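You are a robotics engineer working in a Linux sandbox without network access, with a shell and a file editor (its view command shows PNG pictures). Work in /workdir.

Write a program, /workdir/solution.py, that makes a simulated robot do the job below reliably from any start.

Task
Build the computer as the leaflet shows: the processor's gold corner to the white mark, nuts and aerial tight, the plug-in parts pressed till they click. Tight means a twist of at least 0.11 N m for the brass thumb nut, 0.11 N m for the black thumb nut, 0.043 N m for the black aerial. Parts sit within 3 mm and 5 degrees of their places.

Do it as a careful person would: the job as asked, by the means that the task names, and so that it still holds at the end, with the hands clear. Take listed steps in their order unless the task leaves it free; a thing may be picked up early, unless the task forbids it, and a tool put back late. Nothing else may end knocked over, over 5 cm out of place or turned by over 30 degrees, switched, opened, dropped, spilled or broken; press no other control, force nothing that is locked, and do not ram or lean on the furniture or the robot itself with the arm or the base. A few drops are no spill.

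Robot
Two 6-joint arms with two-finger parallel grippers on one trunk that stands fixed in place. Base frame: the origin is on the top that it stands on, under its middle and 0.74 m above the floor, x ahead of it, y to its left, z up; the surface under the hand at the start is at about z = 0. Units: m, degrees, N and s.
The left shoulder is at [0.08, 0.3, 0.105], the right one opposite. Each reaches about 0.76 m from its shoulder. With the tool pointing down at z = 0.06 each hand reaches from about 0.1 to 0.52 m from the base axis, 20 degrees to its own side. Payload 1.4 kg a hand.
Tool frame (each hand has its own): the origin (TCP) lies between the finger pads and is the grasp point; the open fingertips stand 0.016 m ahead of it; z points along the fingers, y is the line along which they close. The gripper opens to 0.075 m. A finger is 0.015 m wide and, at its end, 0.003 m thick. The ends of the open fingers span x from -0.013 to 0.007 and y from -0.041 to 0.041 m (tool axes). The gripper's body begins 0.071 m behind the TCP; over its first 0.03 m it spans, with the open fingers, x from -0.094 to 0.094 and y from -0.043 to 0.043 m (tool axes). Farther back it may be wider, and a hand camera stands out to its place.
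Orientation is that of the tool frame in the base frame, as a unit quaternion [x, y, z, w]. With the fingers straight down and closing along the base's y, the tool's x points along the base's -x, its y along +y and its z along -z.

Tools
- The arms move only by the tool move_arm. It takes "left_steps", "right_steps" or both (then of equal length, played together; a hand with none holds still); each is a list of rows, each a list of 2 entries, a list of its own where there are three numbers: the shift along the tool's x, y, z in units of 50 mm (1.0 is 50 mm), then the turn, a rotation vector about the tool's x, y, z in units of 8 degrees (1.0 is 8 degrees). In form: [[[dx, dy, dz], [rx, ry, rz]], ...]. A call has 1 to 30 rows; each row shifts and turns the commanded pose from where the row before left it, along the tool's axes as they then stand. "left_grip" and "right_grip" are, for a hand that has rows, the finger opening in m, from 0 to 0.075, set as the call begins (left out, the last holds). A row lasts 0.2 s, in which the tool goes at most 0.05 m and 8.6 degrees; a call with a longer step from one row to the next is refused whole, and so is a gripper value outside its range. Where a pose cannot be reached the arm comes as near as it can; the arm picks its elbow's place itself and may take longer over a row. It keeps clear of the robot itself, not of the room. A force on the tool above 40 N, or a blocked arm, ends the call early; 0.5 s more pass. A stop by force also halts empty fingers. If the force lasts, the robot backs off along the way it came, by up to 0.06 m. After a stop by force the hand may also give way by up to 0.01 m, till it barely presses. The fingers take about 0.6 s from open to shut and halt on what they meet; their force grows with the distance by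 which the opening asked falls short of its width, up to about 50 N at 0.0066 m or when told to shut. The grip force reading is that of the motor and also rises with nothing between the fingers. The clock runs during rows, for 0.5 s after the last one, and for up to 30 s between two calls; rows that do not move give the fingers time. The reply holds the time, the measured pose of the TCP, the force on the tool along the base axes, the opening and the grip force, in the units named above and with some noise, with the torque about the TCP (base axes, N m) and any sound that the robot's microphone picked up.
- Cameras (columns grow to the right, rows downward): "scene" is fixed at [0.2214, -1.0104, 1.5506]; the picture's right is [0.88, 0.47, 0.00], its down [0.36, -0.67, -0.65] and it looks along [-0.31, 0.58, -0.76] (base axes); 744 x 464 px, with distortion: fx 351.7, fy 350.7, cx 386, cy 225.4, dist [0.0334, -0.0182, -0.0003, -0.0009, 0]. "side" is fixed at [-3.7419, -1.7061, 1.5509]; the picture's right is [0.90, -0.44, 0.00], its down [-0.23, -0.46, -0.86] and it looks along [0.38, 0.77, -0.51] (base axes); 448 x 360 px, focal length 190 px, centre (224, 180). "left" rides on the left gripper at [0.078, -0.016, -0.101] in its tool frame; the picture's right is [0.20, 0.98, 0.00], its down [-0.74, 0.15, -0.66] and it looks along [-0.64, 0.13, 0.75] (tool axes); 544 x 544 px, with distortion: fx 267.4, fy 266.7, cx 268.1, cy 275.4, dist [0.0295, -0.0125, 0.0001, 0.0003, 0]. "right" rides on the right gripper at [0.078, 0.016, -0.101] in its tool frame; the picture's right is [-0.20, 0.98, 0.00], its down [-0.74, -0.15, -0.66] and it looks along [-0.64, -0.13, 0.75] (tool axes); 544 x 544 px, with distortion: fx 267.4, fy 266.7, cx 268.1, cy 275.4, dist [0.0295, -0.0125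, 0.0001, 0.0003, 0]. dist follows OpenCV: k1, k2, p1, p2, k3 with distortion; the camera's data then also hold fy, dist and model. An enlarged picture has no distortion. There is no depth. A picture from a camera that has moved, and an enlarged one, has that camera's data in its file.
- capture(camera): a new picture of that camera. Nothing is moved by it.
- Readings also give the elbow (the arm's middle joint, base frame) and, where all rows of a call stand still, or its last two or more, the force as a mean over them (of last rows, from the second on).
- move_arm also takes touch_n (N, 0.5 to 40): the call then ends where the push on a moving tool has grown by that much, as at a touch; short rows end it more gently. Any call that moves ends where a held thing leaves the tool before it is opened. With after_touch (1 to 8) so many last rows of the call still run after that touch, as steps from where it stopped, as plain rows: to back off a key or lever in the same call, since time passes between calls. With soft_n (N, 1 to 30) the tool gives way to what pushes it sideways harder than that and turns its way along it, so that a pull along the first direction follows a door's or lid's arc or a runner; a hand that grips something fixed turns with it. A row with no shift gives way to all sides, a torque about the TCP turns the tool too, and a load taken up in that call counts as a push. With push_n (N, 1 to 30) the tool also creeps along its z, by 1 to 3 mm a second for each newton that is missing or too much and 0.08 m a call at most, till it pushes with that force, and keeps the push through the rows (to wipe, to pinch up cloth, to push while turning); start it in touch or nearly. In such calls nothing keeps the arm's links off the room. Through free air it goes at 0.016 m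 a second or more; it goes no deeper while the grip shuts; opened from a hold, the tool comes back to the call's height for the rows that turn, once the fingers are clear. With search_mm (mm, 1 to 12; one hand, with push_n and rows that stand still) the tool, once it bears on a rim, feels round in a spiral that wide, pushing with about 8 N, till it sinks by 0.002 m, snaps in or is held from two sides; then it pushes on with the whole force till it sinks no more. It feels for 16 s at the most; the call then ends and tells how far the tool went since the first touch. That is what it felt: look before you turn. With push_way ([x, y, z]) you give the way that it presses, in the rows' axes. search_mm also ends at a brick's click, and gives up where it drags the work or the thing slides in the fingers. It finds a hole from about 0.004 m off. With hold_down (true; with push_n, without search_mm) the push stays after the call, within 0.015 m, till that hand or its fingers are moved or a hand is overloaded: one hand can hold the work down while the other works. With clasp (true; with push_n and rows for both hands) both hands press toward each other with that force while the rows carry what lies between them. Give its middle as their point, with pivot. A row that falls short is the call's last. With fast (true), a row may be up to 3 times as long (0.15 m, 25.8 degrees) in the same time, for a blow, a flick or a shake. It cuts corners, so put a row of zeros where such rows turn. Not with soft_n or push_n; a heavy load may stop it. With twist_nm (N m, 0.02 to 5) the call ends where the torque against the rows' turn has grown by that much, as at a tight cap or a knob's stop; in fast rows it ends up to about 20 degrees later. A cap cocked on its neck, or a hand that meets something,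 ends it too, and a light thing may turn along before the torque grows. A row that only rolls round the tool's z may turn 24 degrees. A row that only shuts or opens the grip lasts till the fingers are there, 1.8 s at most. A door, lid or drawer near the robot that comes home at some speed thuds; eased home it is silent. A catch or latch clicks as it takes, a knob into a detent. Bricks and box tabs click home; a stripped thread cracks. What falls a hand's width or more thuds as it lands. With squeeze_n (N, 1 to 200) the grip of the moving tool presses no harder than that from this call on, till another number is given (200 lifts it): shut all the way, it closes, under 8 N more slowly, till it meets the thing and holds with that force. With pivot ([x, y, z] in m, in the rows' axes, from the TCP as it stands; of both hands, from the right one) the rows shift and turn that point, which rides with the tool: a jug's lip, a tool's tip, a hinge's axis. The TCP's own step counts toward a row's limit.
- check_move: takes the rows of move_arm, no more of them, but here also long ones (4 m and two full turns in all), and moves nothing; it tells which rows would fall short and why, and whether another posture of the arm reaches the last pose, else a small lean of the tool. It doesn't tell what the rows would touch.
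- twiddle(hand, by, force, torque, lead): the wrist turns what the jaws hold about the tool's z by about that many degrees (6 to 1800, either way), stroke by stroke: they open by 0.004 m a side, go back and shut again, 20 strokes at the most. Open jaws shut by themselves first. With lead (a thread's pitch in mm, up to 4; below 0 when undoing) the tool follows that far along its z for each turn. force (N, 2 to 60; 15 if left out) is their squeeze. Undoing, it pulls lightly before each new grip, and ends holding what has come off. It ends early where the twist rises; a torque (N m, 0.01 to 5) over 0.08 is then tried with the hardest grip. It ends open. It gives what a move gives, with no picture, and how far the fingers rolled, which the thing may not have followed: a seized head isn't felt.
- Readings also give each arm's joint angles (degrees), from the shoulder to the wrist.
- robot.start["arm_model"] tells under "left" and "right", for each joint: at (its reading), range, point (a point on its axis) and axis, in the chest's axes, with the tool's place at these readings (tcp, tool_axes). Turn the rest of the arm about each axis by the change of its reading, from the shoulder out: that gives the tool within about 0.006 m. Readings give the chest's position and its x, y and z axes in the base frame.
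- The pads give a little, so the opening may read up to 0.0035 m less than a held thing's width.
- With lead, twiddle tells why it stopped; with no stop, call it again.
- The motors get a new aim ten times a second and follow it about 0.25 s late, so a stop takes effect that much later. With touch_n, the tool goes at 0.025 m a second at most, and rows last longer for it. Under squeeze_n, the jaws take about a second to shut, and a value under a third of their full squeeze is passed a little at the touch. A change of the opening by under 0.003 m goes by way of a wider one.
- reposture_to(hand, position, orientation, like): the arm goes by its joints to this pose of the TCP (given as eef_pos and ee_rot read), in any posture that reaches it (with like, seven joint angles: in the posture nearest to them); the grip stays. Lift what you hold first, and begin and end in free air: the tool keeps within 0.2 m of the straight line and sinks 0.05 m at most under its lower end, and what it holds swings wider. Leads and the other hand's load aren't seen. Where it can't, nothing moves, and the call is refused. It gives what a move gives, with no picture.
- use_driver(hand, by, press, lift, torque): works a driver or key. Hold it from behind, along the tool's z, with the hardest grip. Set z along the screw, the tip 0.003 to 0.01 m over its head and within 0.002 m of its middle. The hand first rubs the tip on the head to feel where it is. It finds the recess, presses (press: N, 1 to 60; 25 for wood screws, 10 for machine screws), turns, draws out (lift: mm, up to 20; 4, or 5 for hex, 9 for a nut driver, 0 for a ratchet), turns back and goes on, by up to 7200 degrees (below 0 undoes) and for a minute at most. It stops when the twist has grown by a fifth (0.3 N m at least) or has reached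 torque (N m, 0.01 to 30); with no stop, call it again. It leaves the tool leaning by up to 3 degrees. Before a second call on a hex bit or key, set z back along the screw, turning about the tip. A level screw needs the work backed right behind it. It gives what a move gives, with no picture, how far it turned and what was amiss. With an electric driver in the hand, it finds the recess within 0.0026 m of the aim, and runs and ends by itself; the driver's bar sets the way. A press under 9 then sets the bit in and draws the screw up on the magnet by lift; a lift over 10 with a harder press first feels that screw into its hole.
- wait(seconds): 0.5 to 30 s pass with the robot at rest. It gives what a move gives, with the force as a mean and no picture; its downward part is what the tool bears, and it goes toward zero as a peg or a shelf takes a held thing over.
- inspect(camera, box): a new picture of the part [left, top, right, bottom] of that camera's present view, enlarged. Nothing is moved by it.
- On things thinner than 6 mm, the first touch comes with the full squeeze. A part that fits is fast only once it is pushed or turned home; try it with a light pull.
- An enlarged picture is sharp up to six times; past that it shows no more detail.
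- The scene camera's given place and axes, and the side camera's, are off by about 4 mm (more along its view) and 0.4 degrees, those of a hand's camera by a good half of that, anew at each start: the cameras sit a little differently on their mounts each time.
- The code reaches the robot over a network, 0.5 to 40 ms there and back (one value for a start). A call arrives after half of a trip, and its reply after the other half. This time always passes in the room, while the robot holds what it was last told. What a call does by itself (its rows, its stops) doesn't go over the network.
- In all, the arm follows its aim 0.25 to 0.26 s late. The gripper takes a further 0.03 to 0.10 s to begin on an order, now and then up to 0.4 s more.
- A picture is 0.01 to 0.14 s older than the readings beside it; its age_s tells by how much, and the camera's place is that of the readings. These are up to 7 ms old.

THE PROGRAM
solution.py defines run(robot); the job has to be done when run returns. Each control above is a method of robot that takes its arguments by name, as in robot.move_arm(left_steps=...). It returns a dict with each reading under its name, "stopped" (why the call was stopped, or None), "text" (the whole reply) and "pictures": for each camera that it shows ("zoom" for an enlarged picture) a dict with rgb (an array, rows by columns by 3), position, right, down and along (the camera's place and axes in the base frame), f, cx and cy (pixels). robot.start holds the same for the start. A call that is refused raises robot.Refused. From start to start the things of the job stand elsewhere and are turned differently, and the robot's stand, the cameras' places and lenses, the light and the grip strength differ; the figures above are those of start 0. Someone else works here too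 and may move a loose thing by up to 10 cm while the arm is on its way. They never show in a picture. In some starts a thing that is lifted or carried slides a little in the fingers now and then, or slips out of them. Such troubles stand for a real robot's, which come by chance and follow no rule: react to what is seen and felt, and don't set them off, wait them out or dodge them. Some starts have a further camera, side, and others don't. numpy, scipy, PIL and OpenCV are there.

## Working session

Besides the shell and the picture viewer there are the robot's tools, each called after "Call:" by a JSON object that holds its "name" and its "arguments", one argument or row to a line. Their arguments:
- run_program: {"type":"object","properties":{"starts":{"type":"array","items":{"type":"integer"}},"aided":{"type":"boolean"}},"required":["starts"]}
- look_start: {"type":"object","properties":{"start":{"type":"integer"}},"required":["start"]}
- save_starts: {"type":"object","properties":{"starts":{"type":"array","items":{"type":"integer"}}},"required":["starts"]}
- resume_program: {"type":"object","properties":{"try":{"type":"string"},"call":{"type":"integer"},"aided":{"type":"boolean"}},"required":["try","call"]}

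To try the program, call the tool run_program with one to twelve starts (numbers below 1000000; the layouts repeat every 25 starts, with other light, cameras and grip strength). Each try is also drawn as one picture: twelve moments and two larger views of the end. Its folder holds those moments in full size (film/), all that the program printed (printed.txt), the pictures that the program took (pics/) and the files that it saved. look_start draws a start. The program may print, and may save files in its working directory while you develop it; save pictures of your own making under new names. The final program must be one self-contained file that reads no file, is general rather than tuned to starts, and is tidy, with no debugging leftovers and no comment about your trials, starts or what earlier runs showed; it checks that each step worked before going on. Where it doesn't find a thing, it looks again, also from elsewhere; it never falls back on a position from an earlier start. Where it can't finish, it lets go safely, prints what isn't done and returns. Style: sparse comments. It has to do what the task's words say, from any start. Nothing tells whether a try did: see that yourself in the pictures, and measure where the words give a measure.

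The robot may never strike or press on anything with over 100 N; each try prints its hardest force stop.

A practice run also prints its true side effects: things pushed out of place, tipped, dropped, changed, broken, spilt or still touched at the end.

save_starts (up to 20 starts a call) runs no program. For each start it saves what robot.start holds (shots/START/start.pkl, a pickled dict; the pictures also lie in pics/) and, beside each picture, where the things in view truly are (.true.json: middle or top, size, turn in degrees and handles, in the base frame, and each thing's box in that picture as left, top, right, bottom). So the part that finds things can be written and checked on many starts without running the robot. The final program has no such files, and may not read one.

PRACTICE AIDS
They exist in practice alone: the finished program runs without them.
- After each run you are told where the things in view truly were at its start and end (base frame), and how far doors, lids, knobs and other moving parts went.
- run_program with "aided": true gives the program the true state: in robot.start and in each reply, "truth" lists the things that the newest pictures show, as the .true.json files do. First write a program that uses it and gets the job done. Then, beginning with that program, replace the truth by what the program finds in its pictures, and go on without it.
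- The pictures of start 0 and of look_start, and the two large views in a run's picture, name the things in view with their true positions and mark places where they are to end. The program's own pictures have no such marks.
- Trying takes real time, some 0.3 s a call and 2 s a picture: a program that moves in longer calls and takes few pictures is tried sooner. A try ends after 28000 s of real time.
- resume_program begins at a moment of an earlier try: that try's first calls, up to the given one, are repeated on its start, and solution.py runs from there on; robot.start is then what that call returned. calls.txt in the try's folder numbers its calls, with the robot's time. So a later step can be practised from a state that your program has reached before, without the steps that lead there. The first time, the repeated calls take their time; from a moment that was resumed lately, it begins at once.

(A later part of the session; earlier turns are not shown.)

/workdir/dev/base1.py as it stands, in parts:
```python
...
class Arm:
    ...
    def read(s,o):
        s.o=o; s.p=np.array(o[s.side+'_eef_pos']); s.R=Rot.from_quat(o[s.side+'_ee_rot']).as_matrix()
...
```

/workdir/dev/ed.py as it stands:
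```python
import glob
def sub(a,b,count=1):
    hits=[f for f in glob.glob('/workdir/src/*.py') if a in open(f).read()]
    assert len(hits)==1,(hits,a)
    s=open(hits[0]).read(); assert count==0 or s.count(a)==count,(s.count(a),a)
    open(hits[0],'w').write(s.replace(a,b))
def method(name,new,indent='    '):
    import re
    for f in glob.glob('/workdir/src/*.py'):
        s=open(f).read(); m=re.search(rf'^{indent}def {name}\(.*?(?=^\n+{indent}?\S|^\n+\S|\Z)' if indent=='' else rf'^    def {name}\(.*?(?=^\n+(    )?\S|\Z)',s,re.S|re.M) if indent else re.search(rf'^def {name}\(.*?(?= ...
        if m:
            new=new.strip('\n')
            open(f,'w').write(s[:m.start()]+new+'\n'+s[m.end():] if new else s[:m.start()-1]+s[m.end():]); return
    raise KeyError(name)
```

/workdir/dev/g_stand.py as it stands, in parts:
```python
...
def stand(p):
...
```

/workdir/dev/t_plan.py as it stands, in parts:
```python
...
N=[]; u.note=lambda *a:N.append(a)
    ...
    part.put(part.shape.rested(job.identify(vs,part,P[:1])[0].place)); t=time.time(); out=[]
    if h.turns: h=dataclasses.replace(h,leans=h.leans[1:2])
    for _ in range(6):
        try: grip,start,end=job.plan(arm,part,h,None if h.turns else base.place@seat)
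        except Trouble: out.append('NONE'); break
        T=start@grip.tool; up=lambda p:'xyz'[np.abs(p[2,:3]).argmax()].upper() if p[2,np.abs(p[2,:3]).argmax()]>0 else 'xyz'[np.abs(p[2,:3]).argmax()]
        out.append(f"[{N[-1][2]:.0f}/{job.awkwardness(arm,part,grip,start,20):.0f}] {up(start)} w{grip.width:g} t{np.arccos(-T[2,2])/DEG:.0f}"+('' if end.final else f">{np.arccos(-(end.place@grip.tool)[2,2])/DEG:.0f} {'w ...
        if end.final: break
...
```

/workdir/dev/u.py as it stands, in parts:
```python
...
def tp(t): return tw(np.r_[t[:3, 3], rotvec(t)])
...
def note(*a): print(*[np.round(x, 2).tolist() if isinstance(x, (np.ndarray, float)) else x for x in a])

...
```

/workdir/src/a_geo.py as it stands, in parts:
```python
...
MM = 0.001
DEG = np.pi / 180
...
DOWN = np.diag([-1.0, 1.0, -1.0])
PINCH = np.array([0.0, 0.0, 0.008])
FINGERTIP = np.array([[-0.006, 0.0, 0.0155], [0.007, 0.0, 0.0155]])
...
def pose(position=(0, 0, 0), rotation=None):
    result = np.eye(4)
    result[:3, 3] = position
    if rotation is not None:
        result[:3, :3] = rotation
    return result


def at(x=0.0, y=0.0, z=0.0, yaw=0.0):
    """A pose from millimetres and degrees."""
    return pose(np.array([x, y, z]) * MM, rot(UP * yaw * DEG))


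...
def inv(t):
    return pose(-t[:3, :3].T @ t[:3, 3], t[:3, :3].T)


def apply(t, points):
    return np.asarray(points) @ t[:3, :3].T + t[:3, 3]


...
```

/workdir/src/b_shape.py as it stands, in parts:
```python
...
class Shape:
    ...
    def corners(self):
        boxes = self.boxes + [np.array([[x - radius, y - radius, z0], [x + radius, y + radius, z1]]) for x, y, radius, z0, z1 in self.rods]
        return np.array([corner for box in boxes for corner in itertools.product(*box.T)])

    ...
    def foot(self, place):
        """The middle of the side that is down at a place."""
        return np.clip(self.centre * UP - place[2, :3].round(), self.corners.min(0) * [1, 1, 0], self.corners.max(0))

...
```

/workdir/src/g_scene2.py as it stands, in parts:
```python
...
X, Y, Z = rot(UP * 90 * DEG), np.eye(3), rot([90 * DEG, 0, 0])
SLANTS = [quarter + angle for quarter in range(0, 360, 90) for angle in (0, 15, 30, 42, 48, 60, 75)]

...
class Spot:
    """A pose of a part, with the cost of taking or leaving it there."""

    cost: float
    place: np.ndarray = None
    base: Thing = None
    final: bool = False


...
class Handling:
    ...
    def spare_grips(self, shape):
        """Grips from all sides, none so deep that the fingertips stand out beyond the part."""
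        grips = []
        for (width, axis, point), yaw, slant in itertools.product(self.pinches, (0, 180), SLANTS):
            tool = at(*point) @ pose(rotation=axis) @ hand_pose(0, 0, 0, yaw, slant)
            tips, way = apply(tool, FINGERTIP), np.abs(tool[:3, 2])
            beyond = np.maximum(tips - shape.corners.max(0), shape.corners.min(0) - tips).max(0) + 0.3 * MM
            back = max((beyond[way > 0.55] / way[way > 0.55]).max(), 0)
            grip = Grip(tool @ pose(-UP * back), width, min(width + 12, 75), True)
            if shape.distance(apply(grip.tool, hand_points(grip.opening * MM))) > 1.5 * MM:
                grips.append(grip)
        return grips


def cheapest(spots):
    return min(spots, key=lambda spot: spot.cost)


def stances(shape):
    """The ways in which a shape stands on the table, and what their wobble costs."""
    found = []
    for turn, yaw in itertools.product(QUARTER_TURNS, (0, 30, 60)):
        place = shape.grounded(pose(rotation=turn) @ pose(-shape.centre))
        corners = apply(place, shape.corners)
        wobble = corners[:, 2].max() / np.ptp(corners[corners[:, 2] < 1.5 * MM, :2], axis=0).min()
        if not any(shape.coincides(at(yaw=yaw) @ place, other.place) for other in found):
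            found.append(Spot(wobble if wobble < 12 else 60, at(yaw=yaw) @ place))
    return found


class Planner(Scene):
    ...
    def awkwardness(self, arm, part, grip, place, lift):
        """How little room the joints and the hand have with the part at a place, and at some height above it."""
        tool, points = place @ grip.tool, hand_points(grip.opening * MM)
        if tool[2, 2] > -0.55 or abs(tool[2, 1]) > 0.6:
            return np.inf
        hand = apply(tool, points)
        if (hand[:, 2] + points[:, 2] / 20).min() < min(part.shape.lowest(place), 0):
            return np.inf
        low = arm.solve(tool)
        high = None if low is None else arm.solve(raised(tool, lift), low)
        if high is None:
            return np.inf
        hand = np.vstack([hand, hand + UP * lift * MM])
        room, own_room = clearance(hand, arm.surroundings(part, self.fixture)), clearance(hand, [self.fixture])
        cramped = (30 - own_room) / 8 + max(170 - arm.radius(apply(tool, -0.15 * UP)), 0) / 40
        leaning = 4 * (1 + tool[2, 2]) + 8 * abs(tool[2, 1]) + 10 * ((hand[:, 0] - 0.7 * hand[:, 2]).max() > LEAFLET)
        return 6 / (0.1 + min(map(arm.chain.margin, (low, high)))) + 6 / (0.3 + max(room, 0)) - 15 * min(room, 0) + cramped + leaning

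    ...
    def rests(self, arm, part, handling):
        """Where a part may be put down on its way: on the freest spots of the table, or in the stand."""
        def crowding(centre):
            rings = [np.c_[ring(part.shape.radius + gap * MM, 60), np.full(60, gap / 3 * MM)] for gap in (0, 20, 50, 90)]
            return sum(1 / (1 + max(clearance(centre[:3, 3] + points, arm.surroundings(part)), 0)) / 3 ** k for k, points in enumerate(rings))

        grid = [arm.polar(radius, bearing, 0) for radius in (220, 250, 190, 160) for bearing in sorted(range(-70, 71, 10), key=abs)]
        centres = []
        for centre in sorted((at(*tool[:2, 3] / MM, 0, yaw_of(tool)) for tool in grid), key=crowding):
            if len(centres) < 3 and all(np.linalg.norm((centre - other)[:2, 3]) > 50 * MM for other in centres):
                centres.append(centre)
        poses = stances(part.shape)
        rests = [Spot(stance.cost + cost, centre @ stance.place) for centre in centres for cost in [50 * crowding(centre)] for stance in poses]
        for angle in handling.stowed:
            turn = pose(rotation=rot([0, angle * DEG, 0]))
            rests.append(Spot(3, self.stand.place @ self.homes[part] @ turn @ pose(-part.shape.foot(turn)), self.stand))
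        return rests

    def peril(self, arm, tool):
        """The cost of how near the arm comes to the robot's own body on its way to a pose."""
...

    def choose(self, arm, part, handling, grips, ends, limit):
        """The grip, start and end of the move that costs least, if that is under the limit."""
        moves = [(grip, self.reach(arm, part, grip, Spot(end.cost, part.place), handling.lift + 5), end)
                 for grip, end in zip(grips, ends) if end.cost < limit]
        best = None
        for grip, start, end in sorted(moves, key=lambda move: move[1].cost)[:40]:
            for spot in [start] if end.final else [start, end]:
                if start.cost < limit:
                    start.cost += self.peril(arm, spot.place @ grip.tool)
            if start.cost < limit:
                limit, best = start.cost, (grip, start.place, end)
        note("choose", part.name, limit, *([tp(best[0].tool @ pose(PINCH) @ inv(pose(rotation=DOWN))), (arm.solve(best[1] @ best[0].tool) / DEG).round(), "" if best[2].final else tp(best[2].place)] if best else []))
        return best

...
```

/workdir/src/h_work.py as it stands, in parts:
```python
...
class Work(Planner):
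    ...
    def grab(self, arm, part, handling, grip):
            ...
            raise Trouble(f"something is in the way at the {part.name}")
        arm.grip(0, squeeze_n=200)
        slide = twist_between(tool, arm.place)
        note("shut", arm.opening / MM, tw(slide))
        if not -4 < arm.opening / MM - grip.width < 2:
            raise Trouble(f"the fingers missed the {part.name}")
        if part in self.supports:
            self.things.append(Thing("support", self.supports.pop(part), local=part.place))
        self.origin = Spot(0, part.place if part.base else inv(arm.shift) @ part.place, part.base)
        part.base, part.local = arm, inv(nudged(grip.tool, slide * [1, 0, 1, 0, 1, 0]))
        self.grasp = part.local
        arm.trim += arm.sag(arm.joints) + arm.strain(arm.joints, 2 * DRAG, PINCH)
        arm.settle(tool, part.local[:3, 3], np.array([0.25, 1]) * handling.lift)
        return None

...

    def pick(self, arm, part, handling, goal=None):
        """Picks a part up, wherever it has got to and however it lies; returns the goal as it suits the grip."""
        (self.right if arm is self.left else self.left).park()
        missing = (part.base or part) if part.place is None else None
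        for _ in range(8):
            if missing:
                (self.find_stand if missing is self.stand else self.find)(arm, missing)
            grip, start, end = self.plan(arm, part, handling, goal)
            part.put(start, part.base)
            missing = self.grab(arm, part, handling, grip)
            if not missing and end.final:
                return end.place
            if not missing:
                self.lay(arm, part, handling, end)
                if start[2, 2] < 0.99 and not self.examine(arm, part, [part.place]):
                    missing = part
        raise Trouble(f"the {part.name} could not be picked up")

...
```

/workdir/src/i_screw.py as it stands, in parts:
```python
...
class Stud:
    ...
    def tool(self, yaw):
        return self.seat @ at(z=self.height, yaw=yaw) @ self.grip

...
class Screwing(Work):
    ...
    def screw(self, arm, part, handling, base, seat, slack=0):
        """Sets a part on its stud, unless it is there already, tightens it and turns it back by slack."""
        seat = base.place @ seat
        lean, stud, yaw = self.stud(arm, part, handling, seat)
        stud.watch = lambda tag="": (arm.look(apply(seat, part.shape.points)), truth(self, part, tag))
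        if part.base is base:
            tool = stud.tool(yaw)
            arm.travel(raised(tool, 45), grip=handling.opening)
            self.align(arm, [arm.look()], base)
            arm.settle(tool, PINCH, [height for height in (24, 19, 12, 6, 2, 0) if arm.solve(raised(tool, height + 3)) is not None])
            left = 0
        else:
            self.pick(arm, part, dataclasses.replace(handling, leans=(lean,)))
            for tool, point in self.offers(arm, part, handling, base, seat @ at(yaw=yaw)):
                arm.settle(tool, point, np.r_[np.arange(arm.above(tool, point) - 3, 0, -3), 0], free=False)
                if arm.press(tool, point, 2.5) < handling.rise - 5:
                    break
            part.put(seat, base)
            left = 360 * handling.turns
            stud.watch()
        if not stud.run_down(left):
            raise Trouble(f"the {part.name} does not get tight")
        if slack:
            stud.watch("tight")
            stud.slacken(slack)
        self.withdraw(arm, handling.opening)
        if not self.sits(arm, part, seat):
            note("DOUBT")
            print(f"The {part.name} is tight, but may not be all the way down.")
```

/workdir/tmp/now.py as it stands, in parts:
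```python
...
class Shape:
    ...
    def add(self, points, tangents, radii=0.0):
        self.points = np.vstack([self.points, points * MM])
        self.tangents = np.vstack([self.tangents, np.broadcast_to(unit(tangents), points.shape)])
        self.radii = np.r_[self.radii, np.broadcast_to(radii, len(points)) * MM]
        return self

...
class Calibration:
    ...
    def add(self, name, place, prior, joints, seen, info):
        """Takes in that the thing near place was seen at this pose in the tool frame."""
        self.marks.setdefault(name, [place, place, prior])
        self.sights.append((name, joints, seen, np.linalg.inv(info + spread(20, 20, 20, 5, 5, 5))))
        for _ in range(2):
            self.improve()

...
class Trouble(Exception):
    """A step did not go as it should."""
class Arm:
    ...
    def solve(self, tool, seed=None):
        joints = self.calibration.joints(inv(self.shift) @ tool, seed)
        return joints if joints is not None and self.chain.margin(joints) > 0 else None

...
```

```bash
cd /workdir && pkill -f t_plan; sleep 1; pkill -f t_plan; ./py <<'E'
from ed import *
s=open('/workdir/src/g_scene2.py').read()
a=s.index('    def choose(')
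s=s[:a]+'''    def appraise(self, arm, part, grip, spot, lift):
        """Yields ever more exact costs of a grip at a spot, each with the best of the places there that look the same."""
        twins = [spot.place @ at(yaw=yaw) for yaw in range(0, 360, spot.period)]
        costs = [spot.cost + self.awkwardness(arm, part, grip, twin, lift) for twin in twins]
        place = twins[np.argmin(costs)]
        yield min(costs), place
        yield min(costs) + (0 if spot.final else self.peril(arm, place @ grip.tool)), place

    def plan(self, arm, part, handling, goal):
        """The grip, start and end of the first move on the easiest way to the goal; only promising moves are appraised."""
        shape = part.shape
        grips = handling.grips() + handling.spare_grips(shape)
        starts = [Spot(part.place @ at(yaw=yaw)) for yaw in range(0, 360, shape.period)]
        spots = [*starts, *self.rests(arm, part, handling), Spot(goal, period=shape.period, final=True)]
        ways = np.array([start.place[:3, :3] @ grip.tool[:3, 2] for grip in grips for start in starts]) @ part.place[:3, :3]
        steep = np.array([(ways @ spot.place[2, :3]).reshape(len(grips), -1).min(1) < STEEP for spot in spots])
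        spare = np.array([grip.spare for grip in grips])
        costs = np.where(steep, np.add.outer([spot.cost for spot in spots], 2.5 * spare), np.inf)
        costs[-1, spare] = np.inf
        stages, appraisals, places = np.zeros(costs.shape, int), {}, {}
        while steps := cheapest_way(costs, len(starts)):
            step = min(steps, key=lambda step: stages[step])
            spot, grip = spots[step[0]], grips[step[1]]
            if stages[step] == 2:
                note("choose", part.name, np.array([costs[s] for s in steps]).round(1), tp(grip.tool @ pose(PINCH) @ inv(pose(rotation=DOWN))), (arm.solve(places[step] @ grip.tool) / DEG).round(), *([tp(places[steps[1]])] if len(steps) > 2 else []), int((stages > 0).sum()), int((stages > 1).sum()))
                return grip, places[step], dataclasses.replace(spots[steps[1][0]], place=places[steps[1]])
            lift = handling.rise + 9 if spot.final else handling.lift + 6
            costs[step], places[step] = next(appraisals.setdefault(step, self.appraise(arm, part, grip, spot, lift)))
            stages[step] += 1
        raise Trouble(f"there is no way to grip the {part.name}")
'''
open('/workdir/src/g_scene2.py','w').write(s)
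method('reach','')
method('cheapest','''
def cheapest_way(costs, starts):
    """The spot and grip of each pick and release on the way from one of the first spots to the last, or else to any other."""
    stop = np.r_[np.full(starts, np.inf), np.full(len(costs) - starts - 1, 130), 0]
    onward = stop
    for _ in range(5):
        held = costs + onward[:, None]
        lying = costs + held.min(0)
        onward = np.minimum(stop, lying.min(1))
    steps, spot = [], onward[:starts].argmin()
    while onward[spot] < stop[spot]:
        grip = lying[spot].argmin()
        steps += [(spot, grip), (spot := starts + held[starts:, grip].argmin(), grip)]
    return steps
''','')
sub('''    """A pose of a part, with the cost of taking or leaving it there."""

    cost: float
    place: np.ndarray = None
    base: Thing = None
    final''','''    """Where a part is taken or left."""

    place: np.ndarray
    base: Thing = None
    cost: float = 0.0
    period: int = 360  # it may be turned by multiples of this
    final''')
sub('found.append(Spot(wobble if wobble < 12 else 60, at(yaw=yaw) @ place))','found.append(Spot(at(yaw=yaw) @ place, cost=wobble / 2 if wobble < 12 else 70))')
sub('''        rests = [Spot(stance.cost + cost, centre @ stance.place) for centre in centres for cost in [50 * crowding(centre)] for stance in poses]''','''        rests = [Spot(centre @ stance.place, None, stance.cost + cost, part.shape.period)
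                 for centre in centres for cost in [3 + 50 * crowding(centre)] for stance in poses]''')
sub('Spot(3, self.stand.place @ self.homes[part] @ turn @ pose(-part.shape.foot(turn)), self.stand)','Spot(self.stand.place @ self.homes[part] @ turn @ pose(-part.shape.foot(turn)), self.stand, 6, part.shape.period)')
sub('Spot(0, part.place if part.base','Spot(part.place if part.base')
sub('if tool[2, 2] > -0.55 or','if tool[2, 2] > STEEP or')
sub('''            tips, way = apply(tool, FINGERTIP), np.abs(tool[:3, 2])
            beyond = np.maximum(tips - shape.corners.max(0), shape.corners.min(0) - tips).max(0) + 0.3 * MM
            back = max((beyond[way > 0.55] / way[way > 0.55]).max(), 0)''','''            tips, way = apply(tool, FINGERTIP), np.abs(tool[:3, 2])
            beyond = np.where(tool[:3, 2] > 0, tips - shape.corners.max(0), shape.corners.min(0) - tips).max(0) + 0.3 * MM
            back = max(*(beyond[way > -STEEP] / way[way > -STEEP]), 0)''')
sub('SLANTS = [','STEEP = -0.55\nSLANTS = [')
sub('def pick(self, arm, part, handling, goal=None):','def pick(self, arm, part, handling, goal):')
sub('dataclasses.replace(handling, leans=(lean,)))','dataclasses.replace(handling, leans=(lean,)), seat)')
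s=open('/workdir/dev/t_plan.py').read()
s=s.replace('None if h.turns else base.place@seat','base.place@seat').replace("[{N[-1][2]:.0f}/{job.awkwardness(arm,part,grip,start,20):.0f}]","[{N[-1][2].sum():.0f}/{N[-1][2][0]:.0f} n{N[-1][-2]}]").replace('np.arccos(-T[2,2])','np.arccos(-.99999*T[2,2])').replace('np.arccos(-(end','np.arccos(-.99999*(end').replace('h.leans[1:2]','h.leans[3:4]')
open('/workdir/dev/t_plan.py','w').write(s)
E
cd dev; (OMP_NUM_THREADS=1 timeout 500 python t_plan.py 0 > ../tmp/p0.txt 2>&1 &) ; OMP_NUM_THREADS=1 timeout 500 python t_plan.py 1 > ../tmp/p1.txt 2>&1; sleep 30; cat ../tmp/p[01].txt | sort -k2,2 -k1n | cut -c1-200
```

```text
9 aerial 92 [36/0 n1493] X w9.4 t0>0  [24/2 n200] X w9.4 t42>48  [3/2 n25] Z w9.4 t44 6 s
15 aerial 92 [37/1 n1721] X w9.4 t0>0  [24/2 n199] X w9.4 t42>48  [3/2 n25] Z w9.4 t44 6 s
21 aerial 97 [26/4 n1788] X w11 t48>48  [3/2 n25] Z w9.4 t44 3 s
27 aerial 36 [8/6 n25] Z w9.4 t29 1 s
4 black n 180 [37/4 n202] z w21 t48>42  [18/2 n9] X w21 t42>48  [2/1 n25] Z w21 t26 4 s
16 black n 180 [37/6 n273] z w21 t48>42  [17/2 n9] X w21 t42>48  [2/1 n25] Z w21 t26 3 s
29 black n 23 [45/44 n553] Z w21 t10 3 s
26 boot st 90 [32/1 n729] X w17.5 t15>15  [19/2 n196] X w17.5 t42>48 well [3/1 n9] Z w17 t36 5 s
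33 boot st 110 [33/2 n617] X w17.5 t35>15  [19/1 n228] X w17.5 t42>48 well [3/1 n9] Z w17 t36 5 s
40 boot st 90 [32/1 n726] x w17.5 t15>15  [19/2 n230] x w17.5 t42>48 well [3/1 n9] Z w17 t36 6 s
53 boot st 90 [100/70 n637] x w17.5 t18>15  [18/2 n201] x w17.5 t42>48 well [3/1 n9] Z w17 t36 5 s
3 brass n 90 [32/16 n201] x w21 t48>42  [3/1 n25] Z w21 t26 2 s
35 brass n 90 [76/45 n888] X w21 t3>0  [18/2 n10] X w21 t48>42  [3/1 n25] Z w21 t26 4 s
48 brass n 17 [6/4 n25] Z w21 t11 1 s
1 disk 66 [18/1 n19] Y w9.6 t18>48 well [2/1 n6] Z w70 t20 2 s
20 disk 38 [25/1 n173] Z w70 t24>15  [1/1 n6] Z w70 t20 3 s
25 disk 29 [17/2 n86] Z w70 t19>48 well [2/1 n6] Z w70 t20 3 s
52 disk 116 [38/2 n82] Y w9.6 t11>15  [17/2 n17] Y w9.6 t42>48 well [2/1 n6] Z w70 t20 5 s
60 disk 19 [4/4 n6] Z w70 t27 1 s
30 fan 177 [34/2 n22] z w55.7 t44>48  [15/2 n11] X w55.7 t48>42  [1/0 n10] Z w55.7 t8 2 s
44 fan 180 [35/2 n33] z w55.7 t42>48  [17/3 n38] x w55.7 t42>48  [1/0 n10] Z w55.7 t8 2 s
50 fan 12 [2/2 n10] Z w55.7 t19 1 s
65 fan 7 [2/1 n10] Z w55.7 t14 1 s
31 heat si 27 [3/2 n12] Z w56 t27 1 s
0 memory  90 [8/2 n818] Y w33.6 t1>0  [6/0 n642] Y w33.6 t0>0  [6/0 n650] Y w33.6 t0>0  [6/0 n650] Y w33.6 t0>0  [6/0 n650] Y w33.6 t0>0  [6/0 n650] Y w33.6 t0>0  17 s
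19 memory  89 [7/1 n161] y w33.6 t11>0  [9/2 n107] y w33.6 t42>42  [9/2 n107] y w33.6 t42>42  [9/2 n107] y w33.6 t42>42  [9/2 n107] y w33.6 t42>42  [9/2 n107] y w33.6 t42>42  9 s
45 memory  103 [10/4 n257] Y w33.6 t12>0  [8/2 n151] y w33.6 t42>42  [8/2 n156] y w33.6 t42>42  [8/2 n156] y w33.6 t42>42  [8/2 n156] y w33.6 t42>42  [8/2 n156] y w33.6 t42>42  12 s
55 memory  90 [10/3 n228] Y w33.6 t16>15  [9/2 n110] y w33.6 t42>42  [9/2 n96] y w33.6 t42>42  [9/2 n96] y w33.6 t42>42  [9/2 n96] y w33.6 t42>42  [9/2 n96] y w33.6 t42>42  8 s
8 network 125 [173/1 n40] Y w14.5 t20>48  [19/2 n9] Y w9.7 t48>42 well [2/2 n7] Z w9.7 t10 5 s
14 network 128 NONE 2 s
32 network 91 [54/1 n42] X w62 t7>0  [41/2 n28] X w62 t42>48  [19/2 n9] y w9.7 t48>42 well [2/2 n7] Z w9.7 t10 6 s
39 network 90 [90/2 n441] X w62 t3>48  [68/2 n224] y w14.5 t48>42 well [2/2 n7] Z w9.7 t10 7 s
59 process 180 [44/2 n33] z w38 t40>48  [18/2 n25] y w38 t48>42  [3/0 n6] Z w38 t4 3 s
```

```bash
cd /workdir; ls; wc -l src/*.py; cat src/a_geo.py src/b_shape.py
```

```text
dev
pics
py
runs
shots
solution.py
src
src_bak_0310
start0
tmp
    99 src/a_geo.py
   200 src/b_shape.py
   156 src/c_things.py
   228 src/d_vision.py
    91 src/d_vision2.py
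   127 src/e_chain.py
   259 src/f_arm.py
   191 src/g_scene.py
   178 src/g_scene2.py
   209 src/h_work.py
   145 src/i_screw.py
    79 src/j_job.py
  1962 total
"""Builds the spare PC of the leaflet with two arms, guided by the hand cameras."""
import contextlib
import dataclasses
import functools
import itertools

import cv2
import numpy as np
from scipy.spatial.transform import Rotation

MM = 0.001
DEG = np.pi / 180
UP = np.array([0.0, 0.0, 1.0])
DOWN = np.diag([-1.0, 1.0, -1.0])
PINCH = np.array([0.0, 0.0, 0.008])
FINGERTIP = np.array([[-0.006, 0.0, 0.0155], [0.007, 0.0, 0.0155]])
QUARTER_TURNS = Rotation.create_group("O").as_matrix()


# ---------------------------------------------------------------- poses

def rot(vector):
    return cv2.Rodrigues(np.asarray(vector, float))[0]


def rotvec(matrix):
    return Rotation.from_matrix(matrix[:3, :3]).as_rotvec()


def pose(position=(0, 0, 0), rotation=None):
    result = np.eye(4)
    result[:3, 3] = position
    if rotation is not None:
        result[:3, :3] = rotation
    return result


def at(x=0.0, y=0.0, z=0.0, yaw=0.0):
    """A pose from millimetres and degrees."""
    return pose(np.array([x, y, z]) * MM, rot(UP * yaw * DEG))


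def raised(t, height):
    return at(z=height) @ t


def hand_pose(x, y, z, yaw, lean=0.0):
    """The tool with the middle of its fingertips at x, y, z, leaning its camera's side down."""
    return at(x, y, z, yaw) @ pose(rotation=rot([0, -lean * DEG, 0]) @ DOWN) @ pose(-PINCH)


def inv(t):
    return pose(-t[:3, :3].T @ t[:3, 3], t[:3, :3].T)


def apply(t, points):
    return np.asarray(points) @ t[:3, :3].T + t[:3, 3]


def nudged(t, twist):
    """The pose t, shifted and turned in its own axes."""
    return t @ pose(twist[:3], rot(twist[3:]))


def twist_between(a, b):
    step = inv(a) @ b
    return np.r_[step[:3, 3], rotvec(step)]


def yaw_of(t):
    return np.arctan2(-t[0, 1], t[1, 1]) / DEG


def wrap(angle, period=360.0):
    return (angle + period / 2) % period - period / 2


def unit(v):
    return v / np.maximum(np.linalg.norm(v, axis=-1, keepdims=True), 1e-12)


def ring(radius, count):
    return [(radius * np.cos(angle), radius * np.sin(angle)) for angle in np.arange(count) * 2 * np.pi / count]


def evenly(items, count):
    return items[((np.arange(count) + 0.5) * len(items) / count).astype(int)]


def spread(x, y, z, roll, pitch, yaw):
    """The information matrix of a pose known to so many millimetres and degrees."""
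    return np.diag(np.r_[np.array([x, y, z]) * MM, np.array([roll, pitch, yaw]) * DEG] ** -2.0)


def about(centre, place, info):
    """An information matrix that is given in the pose centre's axes, for a thing at place."""
    turn, shift = (inv(centre) @ place)[:3, :3], (inv(centre) @ place)[:3, 3]
    carried = np.block([[turn, np.cross(shift, turn.T).T], [np.zeros((3, 3)), turn]])
    return carried.T @ info @ carried


# ---------------------------------------------------------------- shapes

class Shape:
    """Edges and solids of a rigid thing, given in millimetres in its own frame; it repeats every period degrees of yaw."""

    def __init__(self, spacing, period=360):
        self.spacing, self.period = spacing, period
        self.points = np.zeros((0, 3))
        self.tangents = np.zeros((0, 3))
        self.radii = np.zeros(0)
        self.boxes = []
        self.rods = []
        self.paint = []
        self.tints = self.body = None

    def add(self, points, tangents, radii=0.0):
        self.points = np.vstack([self.points, points * MM])
        self.tangents = np.vstack([self.tangents, np.broadcast_to(unit(tangents), points.shape)])
        self.radii = np.r_[self.radii, np.broadcast_to(radii, len(points)) * MM]
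        return self

    def fractions(self, length):
        count = max(2, int(length / self.spacing + 0.37))
        return (np.arange(count) + 0.5) / count

    def line(self, a, b):
        a, b = np.array(a, float), np.array(b, float)
        return self.add(a + np.outer(self.fractions(np.linalg.norm(b - a)), b - a), b - a)

    def loop(self, corners):
        for a, b in zip(corners, corners[1:] + corners[:1]):
            self.line(a, b)
        return self

    def rect(self, x, y, dx, dy, z):
        return self.loop([(x + i * dx / 2, y + j * dy / 2, z) for i, j in ((-1, -1), (1, -1), (1, 1), (-1, 1))])

    def circle(self, x, y, radius, z):
        angle = 2 * np.pi * self.fractions(max(2 * np.pi * radius, 12 * self.spacing))
        c, s = np.cos(angle), np.sin(angle)
        return self.add(np.c_[x + radius * c, y + radius * s, z + 0 * c], np.c_[-s, c, 0 * c])

    def solid(self, x, y, dx, dy, z0, z1):
        self.boxes.append(np.array([[x - dx / 2, y - dy / 2, z0], [x + dx / 2, y + dy / 2, z1]]) * MM)
        return self

    def cage(self, x, y, dx, dy, z0, z1):
        self.rect(x, y, dx, dy, z0).rect(x, y, dx, dy, z1)
        if z1 - z0 > 3:
            for cx in (x - dx / 2, x + dx / 2):
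                for cy in (y - dy / 2, y + dy / 2):
                    self.line((cx, cy, z0), (cx, cy, z1))
        return self

    def box(self, *extent):
        return self.cage(*extent).solid(*extent)

    def well(self, x, y, dx, dy, wall, z0, z1):
        """Four walls round an opening of dx by dy."""
        self.cage(x, y, dx + 2 * wall, dy + 2 * wall, z0, z1).rect(x, y, dx, dy, z1)
        for side in (-0.5, 0.5):
            self.solid(x + side * (dx + wall), y, wall, dy + 2 * wall, z0, z1)
            self.solid(x, y + side * (dy + wall), dx + 2 * wall, wall, z0, z1)
        return self

    def flanks(self, x, y, r0, r1, z0, z1):
        part = self.fractions(z1 - z0)
        for side in (-1, 1):
            self.add(np.c_[x + 0 * part, y + 0 * part, z0 + (z1 - z0) * part], UP, side * (r0 + (r1 - r0) * part))
        self.rods.append(np.array([x, y, min(r0, r1), z0, z1]) * MM)
        return self

    def rod(self, x, y, radius, z0, z1):
        return self.flanks(x, y, radius, radius, z0, z1).circle(x, y, radius, z0).circle(x, y, radius, z1)

    def painted(self, colour, x, y, dx, dy, z):
        """A level patch that is warm in colour (yellow to red), plain or dark."""
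        grid = np.mgrid[-0.5:0.5:5j, -0.5:0.5:5j].reshape(2, -1).T * (dx, dy) + (x, y)
        self.paint.append((colour, np.c_[grid, np.full(len(grid), z)] * MM))
        return self

    def tinted(self, *tints):
        """Gives what there is of the shape so far its ranges of hue, saturation and brightness."""
        self.tints, self.body = tints, self.centre + 0.7 * (evenly(self.points, 8) - self.centre)
        return self

    @property
    def centre(self):
        return (self.points.min(0) + self.points.max(0)) / 2

    @property
    def radius(self):
        return np.linalg.norm(self.points - self.centre, axis=1).max()

    def corners(self):
        boxes = self.boxes + [np.array([[x - radius, y - radius, z0], [x + radius, y + radius, z1]]) for x, y, radius, z0, z1 in self.rods]
        return np.array([corner for box in boxes for corner in itertools.product(*box.T)])

    def lowest(self, place):
        return apply(place, self.corners)[:, 2].min()

    def grounded(self, place):
        return raised(place, -self.lowest(place) / MM)

    def rested(self, place):
        """A measured place, set flat on the table if it nearly is; a round shape is rolled till its y is level."""
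        if self.period == ROUND:
            place = place @ at(yaw=np.arctan2(place[2, 1], place[2, 0]) / DEG)
        up = place[2, :3]
        flat = place @ pose(self.centre, rot(np.cross(up.round(), up))) @ pose(-self.centre)
        lies_flat = np.abs(up).max() > np.cos(2 * DEG + 2 * MM / self.radius) and self.lowest(flat) < 4 * MM
        return self.grounded(flat) if lies_flat else place

    def foot(self, place):
        """The middle of the side that is down at a place."""
        return np.clip(self.centre * UP - place[2, :3].round(), self.corners.min(0) * [1, 1, 0], self.corners.max(0))

    def lookalikes(self):
        """The turns about the centre that leave the shape's extent as it is."""
        size = np.ptp(self.points, axis=0)
        return [pose(self.centre, turn) @ pose(-self.centre) for turn in QUARTER_TURNS if np.allclose(np.abs(turn) @ size, size, rtol=0.1)]

    def coincides(self, a, b):
        """Whether the shape is much the same at the poses a and b."""
        step = twist_between(a @ pose(self.centre), b @ at(yaw=self.twin(inv(a) @ b)) @ pose(self.centre))
        return np.linalg.norm(step / np.repeat([self.radius, 1], 3)) < 0.25

    def twin(self, place):
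        """The yaw that brings the shape nearest to the axes of the place's frame and leaves it as it looks."""
        return wrap(yaw_of(place), self.period) - yaw_of(place)

    def edges(self, eye):
        """Edge points as seen from eye, where the flanks of round things are outlines."""
        flat = (eye - self.points) * [1, 1, 0]
        toward = unit(flat)
        sine = np.clip(self.radii / np.maximum(np.linalg.norm(flat, axis=1), 1e-9), -1, 1)[:, None]
        return self.points + self.radii[:, None] * (toward * sine + np.cross(UP, toward) * np.sqrt(1 - sine ** 2))

    def hides(self, eye, points, margin):
        """Which points lie behind the solids, these being grown by margin."""
        ray = points - eye
        ray[np.abs(ray) < 1e-9] = 1e-9
        hidden = np.zeros(len(points), bool)
        for low, high in self.boxes:
            a, b = (low - margin - eye) / ray, (high + margin - eye) / ray
            hidden |= np.minimum(a, b).max(1).clip(0) < np.minimum(np.maximum(a, b).min(1), 1)
        length = (ray[:, :2] ** 2).sum(1)
        for x, y, radius, z0, z1 in self.rods:
            start = eye[:2] - (x, y)
            middle = -(ray[:, :2] @ start) / length
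            half = np.sqrt(np.maximum(middle ** 2 - (start @ start - (radius + margin) ** 2) / length, 0))
            a, b = (z0 - margin - eye[2]) / ray[:, 2], (z1 + margin - eye[2]) / ray[:, 2]
            hidden |= np.maximum(middle - half, np.minimum(a, b)).clip(0) < np.minimum(middle + half, np.maximum(a, b)).clip(None, 1)
        return hidden

    def distance(self, points):
        """How far the nearest of the points is from the solids."""
        nearest = 1.0
        for low, high in self.boxes:
            nearest = min(nearest, gap(np.maximum(low - points, points - high)))
        for x, y, radius, z0, z1 in self.rods:
            aside = np.hypot(points[:, 0] - x, points[:, 1] - y) - radius
            nearest = min(nearest, gap(np.c_[aside, np.maximum(z0 - points[:, 2], points[:, 2] - z1)]))
        return nearest


def gap(outside):
    return float((np.linalg.norm(outside.clip(0), axis=1) + outside.max(1).clip(None, 0)).min())


class Thing:
    """A rigid thing that rests on its base: another thing, a hand, or with None the table."""

    def __init__(self, name, shape, height=0.0, weight=0.0, base=None, local=None):
        self.name, self.shape, self.height, self.weight = name, shape, height, weight
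        self.base, self.local = base, local

    @property
    def place(self):
        if self.base is None:
            return self.local
        return None if self.base.place is None else self.base.place @ self.local

    def put(self, place, base=None):
        self.base, self.local = base, place if base is None else inv(base.place) @ place


def clearance(points, things):
    """The gap in millimetres between the points and the things, up to 30."""
    nearest = 30 * MM
    for thing in things:
        local = apply(inv(thing.place), points)
        low, high = thing.shape.points.min(0), thing.shape.points.max(0)
        local = local[np.all((local > low - abs(nearest)) & (local < high + abs(nearest)), axis=1)]
        if len(local):
            nearest = min(nearest, thing.shape.distance(local))
    return nearest / MM
```

```bash
cd /workdir; cat src/c_things.py
```

```text
# ---------------------------------------------------------------- the things

def finger_shape(opening):
    """The outline of the fingers as their own camera sees it, in the tool frame."""
    shape = Shape(1.5)
    for side in (-1, 1):
        for chain in (((6.8, 2.67, 15.25), (7.33, 7.32, -13), (8.4, 19.44, -45)),
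                      ((6.8, 0.25, 15.25), (-5.96, 0.25, 14.9), (-26.74, 0.25, -13), (-43.1, 1.73, -30))):
            corners = [(x, side * (opening / MM / 2 + y), z) for x, y, z in chain]
            for a, b in zip(corners, corners[1:]):
                shape.line(a, b)
    return shape


def finger_blocks(opening):
    """Convex pieces of both fingers, each as its eight corners in the tool frame."""
    sections = ((15.5, -6, 7, 2.8), (-13, -27, 7.5, 7.5), (-45, -58, 9, 20), (-70, -82, 10, 30))
    rings = [[np.array([(x, side * (opening / MM / 2 + y), z) for x in (back, front) for y in (0, thick)]) * MM
              for z, back, front, thick in sections] for side in (-1, 1)]
    return [np.vstack(pair) for ring in rings for pair in zip(ring, ring[1:])]


@functools.lru_cache
def hand_points(opening):
    """Points all over the hand and its camera, in the tool frame."""
    def fill(corners, counts):
        weights = [np.c_[1 - part, part] for part in map(lambda n: np.linspace(0, 1, n), counts)]
        return np.einsum("ai,bj,ck,ijkd->abcd", *weights, corners.reshape(2, 2, 2, 3)).reshape(-1, 3)

    points = [fill(block, (10, 7, 2)) for block in finger_blocks(opening)]
    for xs, ys, zs in (((-45, 12), (-45, 45), (-71, -100)), ((-90, -45), (-30, 30), (-71, -130)),
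                       ((72, 100), (-30, 30), (-97, -125))):
        points.append(fill(np.array([(x, y, z) for x in xs for y in ys for z in zs]) * MM, (7, 9, 3)))
    return np.vstack(points)


ROUND = 15
BOARD_HOLES = ((-77, 77), (77, -77), (77, 77), (-60, -77))
RED, ORANGE, GOLD = ((-12, 0.55, 0), (13, 1, 9)), ((12, 0.6, 0), (29, 1, 9)), ((36, 0.5, 0), (75, 1, 9))
GREEN, GREY, BLACK = ((95, 0.3, 0), (165, 1, 9)), ((-30, 0, 0), (330, 0.14, 9)), ((-30, 0, 0), (330, 0.45, 0.55))


def fixture_shape():
    """The robot's own pole and the feet of its arms."""
    shape = Shape(20).rod(0, 0, 52, 0, 500)
    for y in (-300, 300):
        shape.rod(60, y, 50, 0, 145).box(20, y, 100, 180, 0, 55)
    return shape


def rest_shape():
    """What the main board lies on, in the board's frame."""
    return Shape(3).box(0, 0, 140, 140, -23.6, -17.6).box(0, -45, 140, 10, -17.6, -2).box(0, 45, 140, 10, -17.6, -2)


def block_shape():
    """What the processor lies on, in the processor's frame."""
    return Shape(3).box(0, 0, 56, 56, -16, -2)


def frame_shape():
    shape = Shape(3).rect(0, 0, 199.5, 299.5, -0.4).solid(0, 0, 199, 299, -8, -0.6).painted("plain", 0, 50, 100, 100, 0)
    for x in (-80, -42):
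        shape.well(x, -98, 13.1, 73.5, 1.5, 0, 23.7)
    shape.well(42, -98, 98.2, 58.2, 1.9, 0, 11.5)
    shape.spacing = 1.5
    for (x, y), top in zip(BOARD_HOLES, (23, 23, 15, 15)):
        shape.flanks(x, y + 55, 4.2, 4.2, 0, 9.5).flanks(x, y + 55, 1.95, 1.95, 10, top)
    return shape


def board_shape():
    shape = Shape(2.5).rect(0, 0, 170, 170, 0).solid(0, 0, 170, 170, -1.6, 0).tinted(GREEN)
    for x, y in BOARD_HOLES:
        shape.circle(x, y, 2.65, 0)
    for x, y, dx, dy in ((-40, 71, 12, 12), (-18, 71, 14, 8), (-50, -12, 10, 10), (30, -12, 16, 8), (0, -73, 40, 8)):
        shape.rect(x, y, dx + 0.5, dy + 0.5, 0.6)
    shape.loop([(-34.1, 62.3, 0), (-19.7, 62.3, 0), (-34.1, 47.9, 0)])
    shape.box(0, 28, 43.7, 43.7, 0, 5.4).rect(0, 28, 32.3, 32.3, 5.5).painted("warm", 0, 28, 26, 26, 5.5)
    for x in (-43, 43):
        shape.rod(x, 28, 3.4, 0, 36.8).flanks(x, 28, 1.85, 1.85, 37, 52)
    for y in (-30, -55):
        shape.box(4, y, 139.7, 8.4, 0, 6)
    shape.box(-76, 8, 8.3, 46.8, 0, 9).box(72, 16, 23.4, 61.7, 0, 23.5).box(72, 30, 11.3, 18.7, 23.5, 32.8)
    for k in range(5):
        shape.circle(4 + 9 * k, 74.1, 2.75, 7.6)
    return shape.flanks(72, -2, 2.85, 2.85, 28, 34)


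def processor_shape():
    shape = Shape(1.2).rect(0, 0, 38, 38, 0.1).solid(0, 0, 38, 38, 0, 0.1).rect(0, 0, 35.7, 35.7, 3.3).solid(0, 0, 35.7, 35.7, 0, 3.3)
    shape.spacing = 0.6
    shape.tinted(GREY, GREEN).loop([(-2.9, 17.65, 3.8), (-17.65, 2.9, 3.8), (-17.65, 17.65, 3.8)])
    return shape.painted("warm", -13.5, 13.5, 5, 5, 4).painted("plain", 5, -5, 20, 20, 4)


def sink_shape():
    shape = Shape(1.5, 180).box(0, 0, 56, 56, 3.4, 32).solid(0, 0, 40, 40, 0, 3).tinted(GREY).painted("plain", 0, 0, 50, 50, 32)
    for x in (-1, 1):
        shape.rect(x * 40.45, 0, 24.9, 21.4, 32).solid(x * 40.45, 0, 24.9, 21.4, 28, 32).circle(x * 43, 0, 2.95, 32)
        for y in (-1, 1):
            shape.flanks(x * 23.5, y * 23.5, 1.65, 1.65, 33, 38)
    return shape


def fan_shape():
    shape = Shape(1.5, 90).box(0, 0, 55.9, 55.9, 0.4, 15).circle(0, 0, 26.1, 15).circle(0, 0, 10.4, 15)
    for x, y, z in itertools.product((-23.4, 23.4), (-23.4, 23.4), (0.4, 15)):
        shape.circle(x, y, 2.1, z)
    return shape.tinted(GREY).painted("plain", 0, 0, 50, 50, 15)


def supply_shape():
    shape = Shape(2).box(0, 0, 94.1, 54.1, 0, 43.8).tinted(BLACK).rect(-26.1, 0, 28.7, 41.8, 45).circle(19.2, 0, 20.6, 45)
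    return shape.painted("warm", -26, 0, 22, 34, 45).painted("plain", 20, 0, 40, 40, 45)


def nut_shape(tint):
    shape = Shape(0.8, ROUND).rod(0, 0, 10.55, 5.1, 15).tinted(tint).circle(0, 0, 2.25, 15).rod(0, 0, 6, 0, 5.1).circle(0, 0, 2.25, 0)
    return shape.painted("warm" if tint is GOLD else "dark", 0, 0, 12, 12, 15)


def stand_shape():
    shape = Shape(2.5).rect(0, 0, 169.7, 169.7, 7.3).solid(0, 0, 169.7, 169.7, 0, 7.3).painted("warm", -79, 0, 5, 156, 8)
    for y in (66, 30):
        shape.well(0, y, 134.5, 8.2, 3.75, 8, 26)
    for x in (24, 66):
        shape.well(x, -38, 11.6, 72, 3.7, 8, 24)
    return shape.well(-64, -12, 6.4, 13.8, 3.65, 8, 16).well(-16, -38, 2.8, 42, 3.7, 8, 18.5)


def memory_shape():
    return Shape(1.5, 180).box(0, 0, 126.9, 6.6, 8, 33.6).tinted(RED).box(0, 0, 133, 1.7, 0, 31)


def disk_shape():
    shape = Shape(2).box(0, 0, 9.6, 70, 0, 100).tinted(GREY).line((-4.8, -27, 70.7), (-4.8, 27, 70.7))
    return shape.loop([(-4.8, -27, 40.9), (-4.8, 27, 40.9), (-4.8, 27, 90.8), (-4.8, -27, 90.8)])


def card_shape():
    shape = Shape(2).box(0, -1.4, 1.6, 93.1, 11.3, 62).tinted(GREEN).box(0, 0, 1.6, 40, 0, 11.3)
    return shape.box(-4.8, -2.45, 8, 34.3, 28.1, 59.8).box(-7.25, 36, 12.9, 19.8, 23, 39.8).box(-7.25, 36, 12.9, 19.8, 41, 58.7)


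def stick_shape():
    return Shape(1, 180).box(0, 0, 7.75, 17.55, 12.1, 51.5).tinted(ORANGE).box(0, 0, 4.5, 12, 0, 12.1)


def aerial_shape():
    shape = Shape(1.5, ROUND).rod(0, 0, 7.2, 0.6, 18.6)
    for k in range(4):
        shape.flanks(0, 0, 6.55 - 0.71 * k, 5.84 - 0.71 * k, 18 + 19.25 * k, 37.25 + 19.25 * k)
    return shape.circle(0, 0, 3, 99).tinted(BLACK)
```

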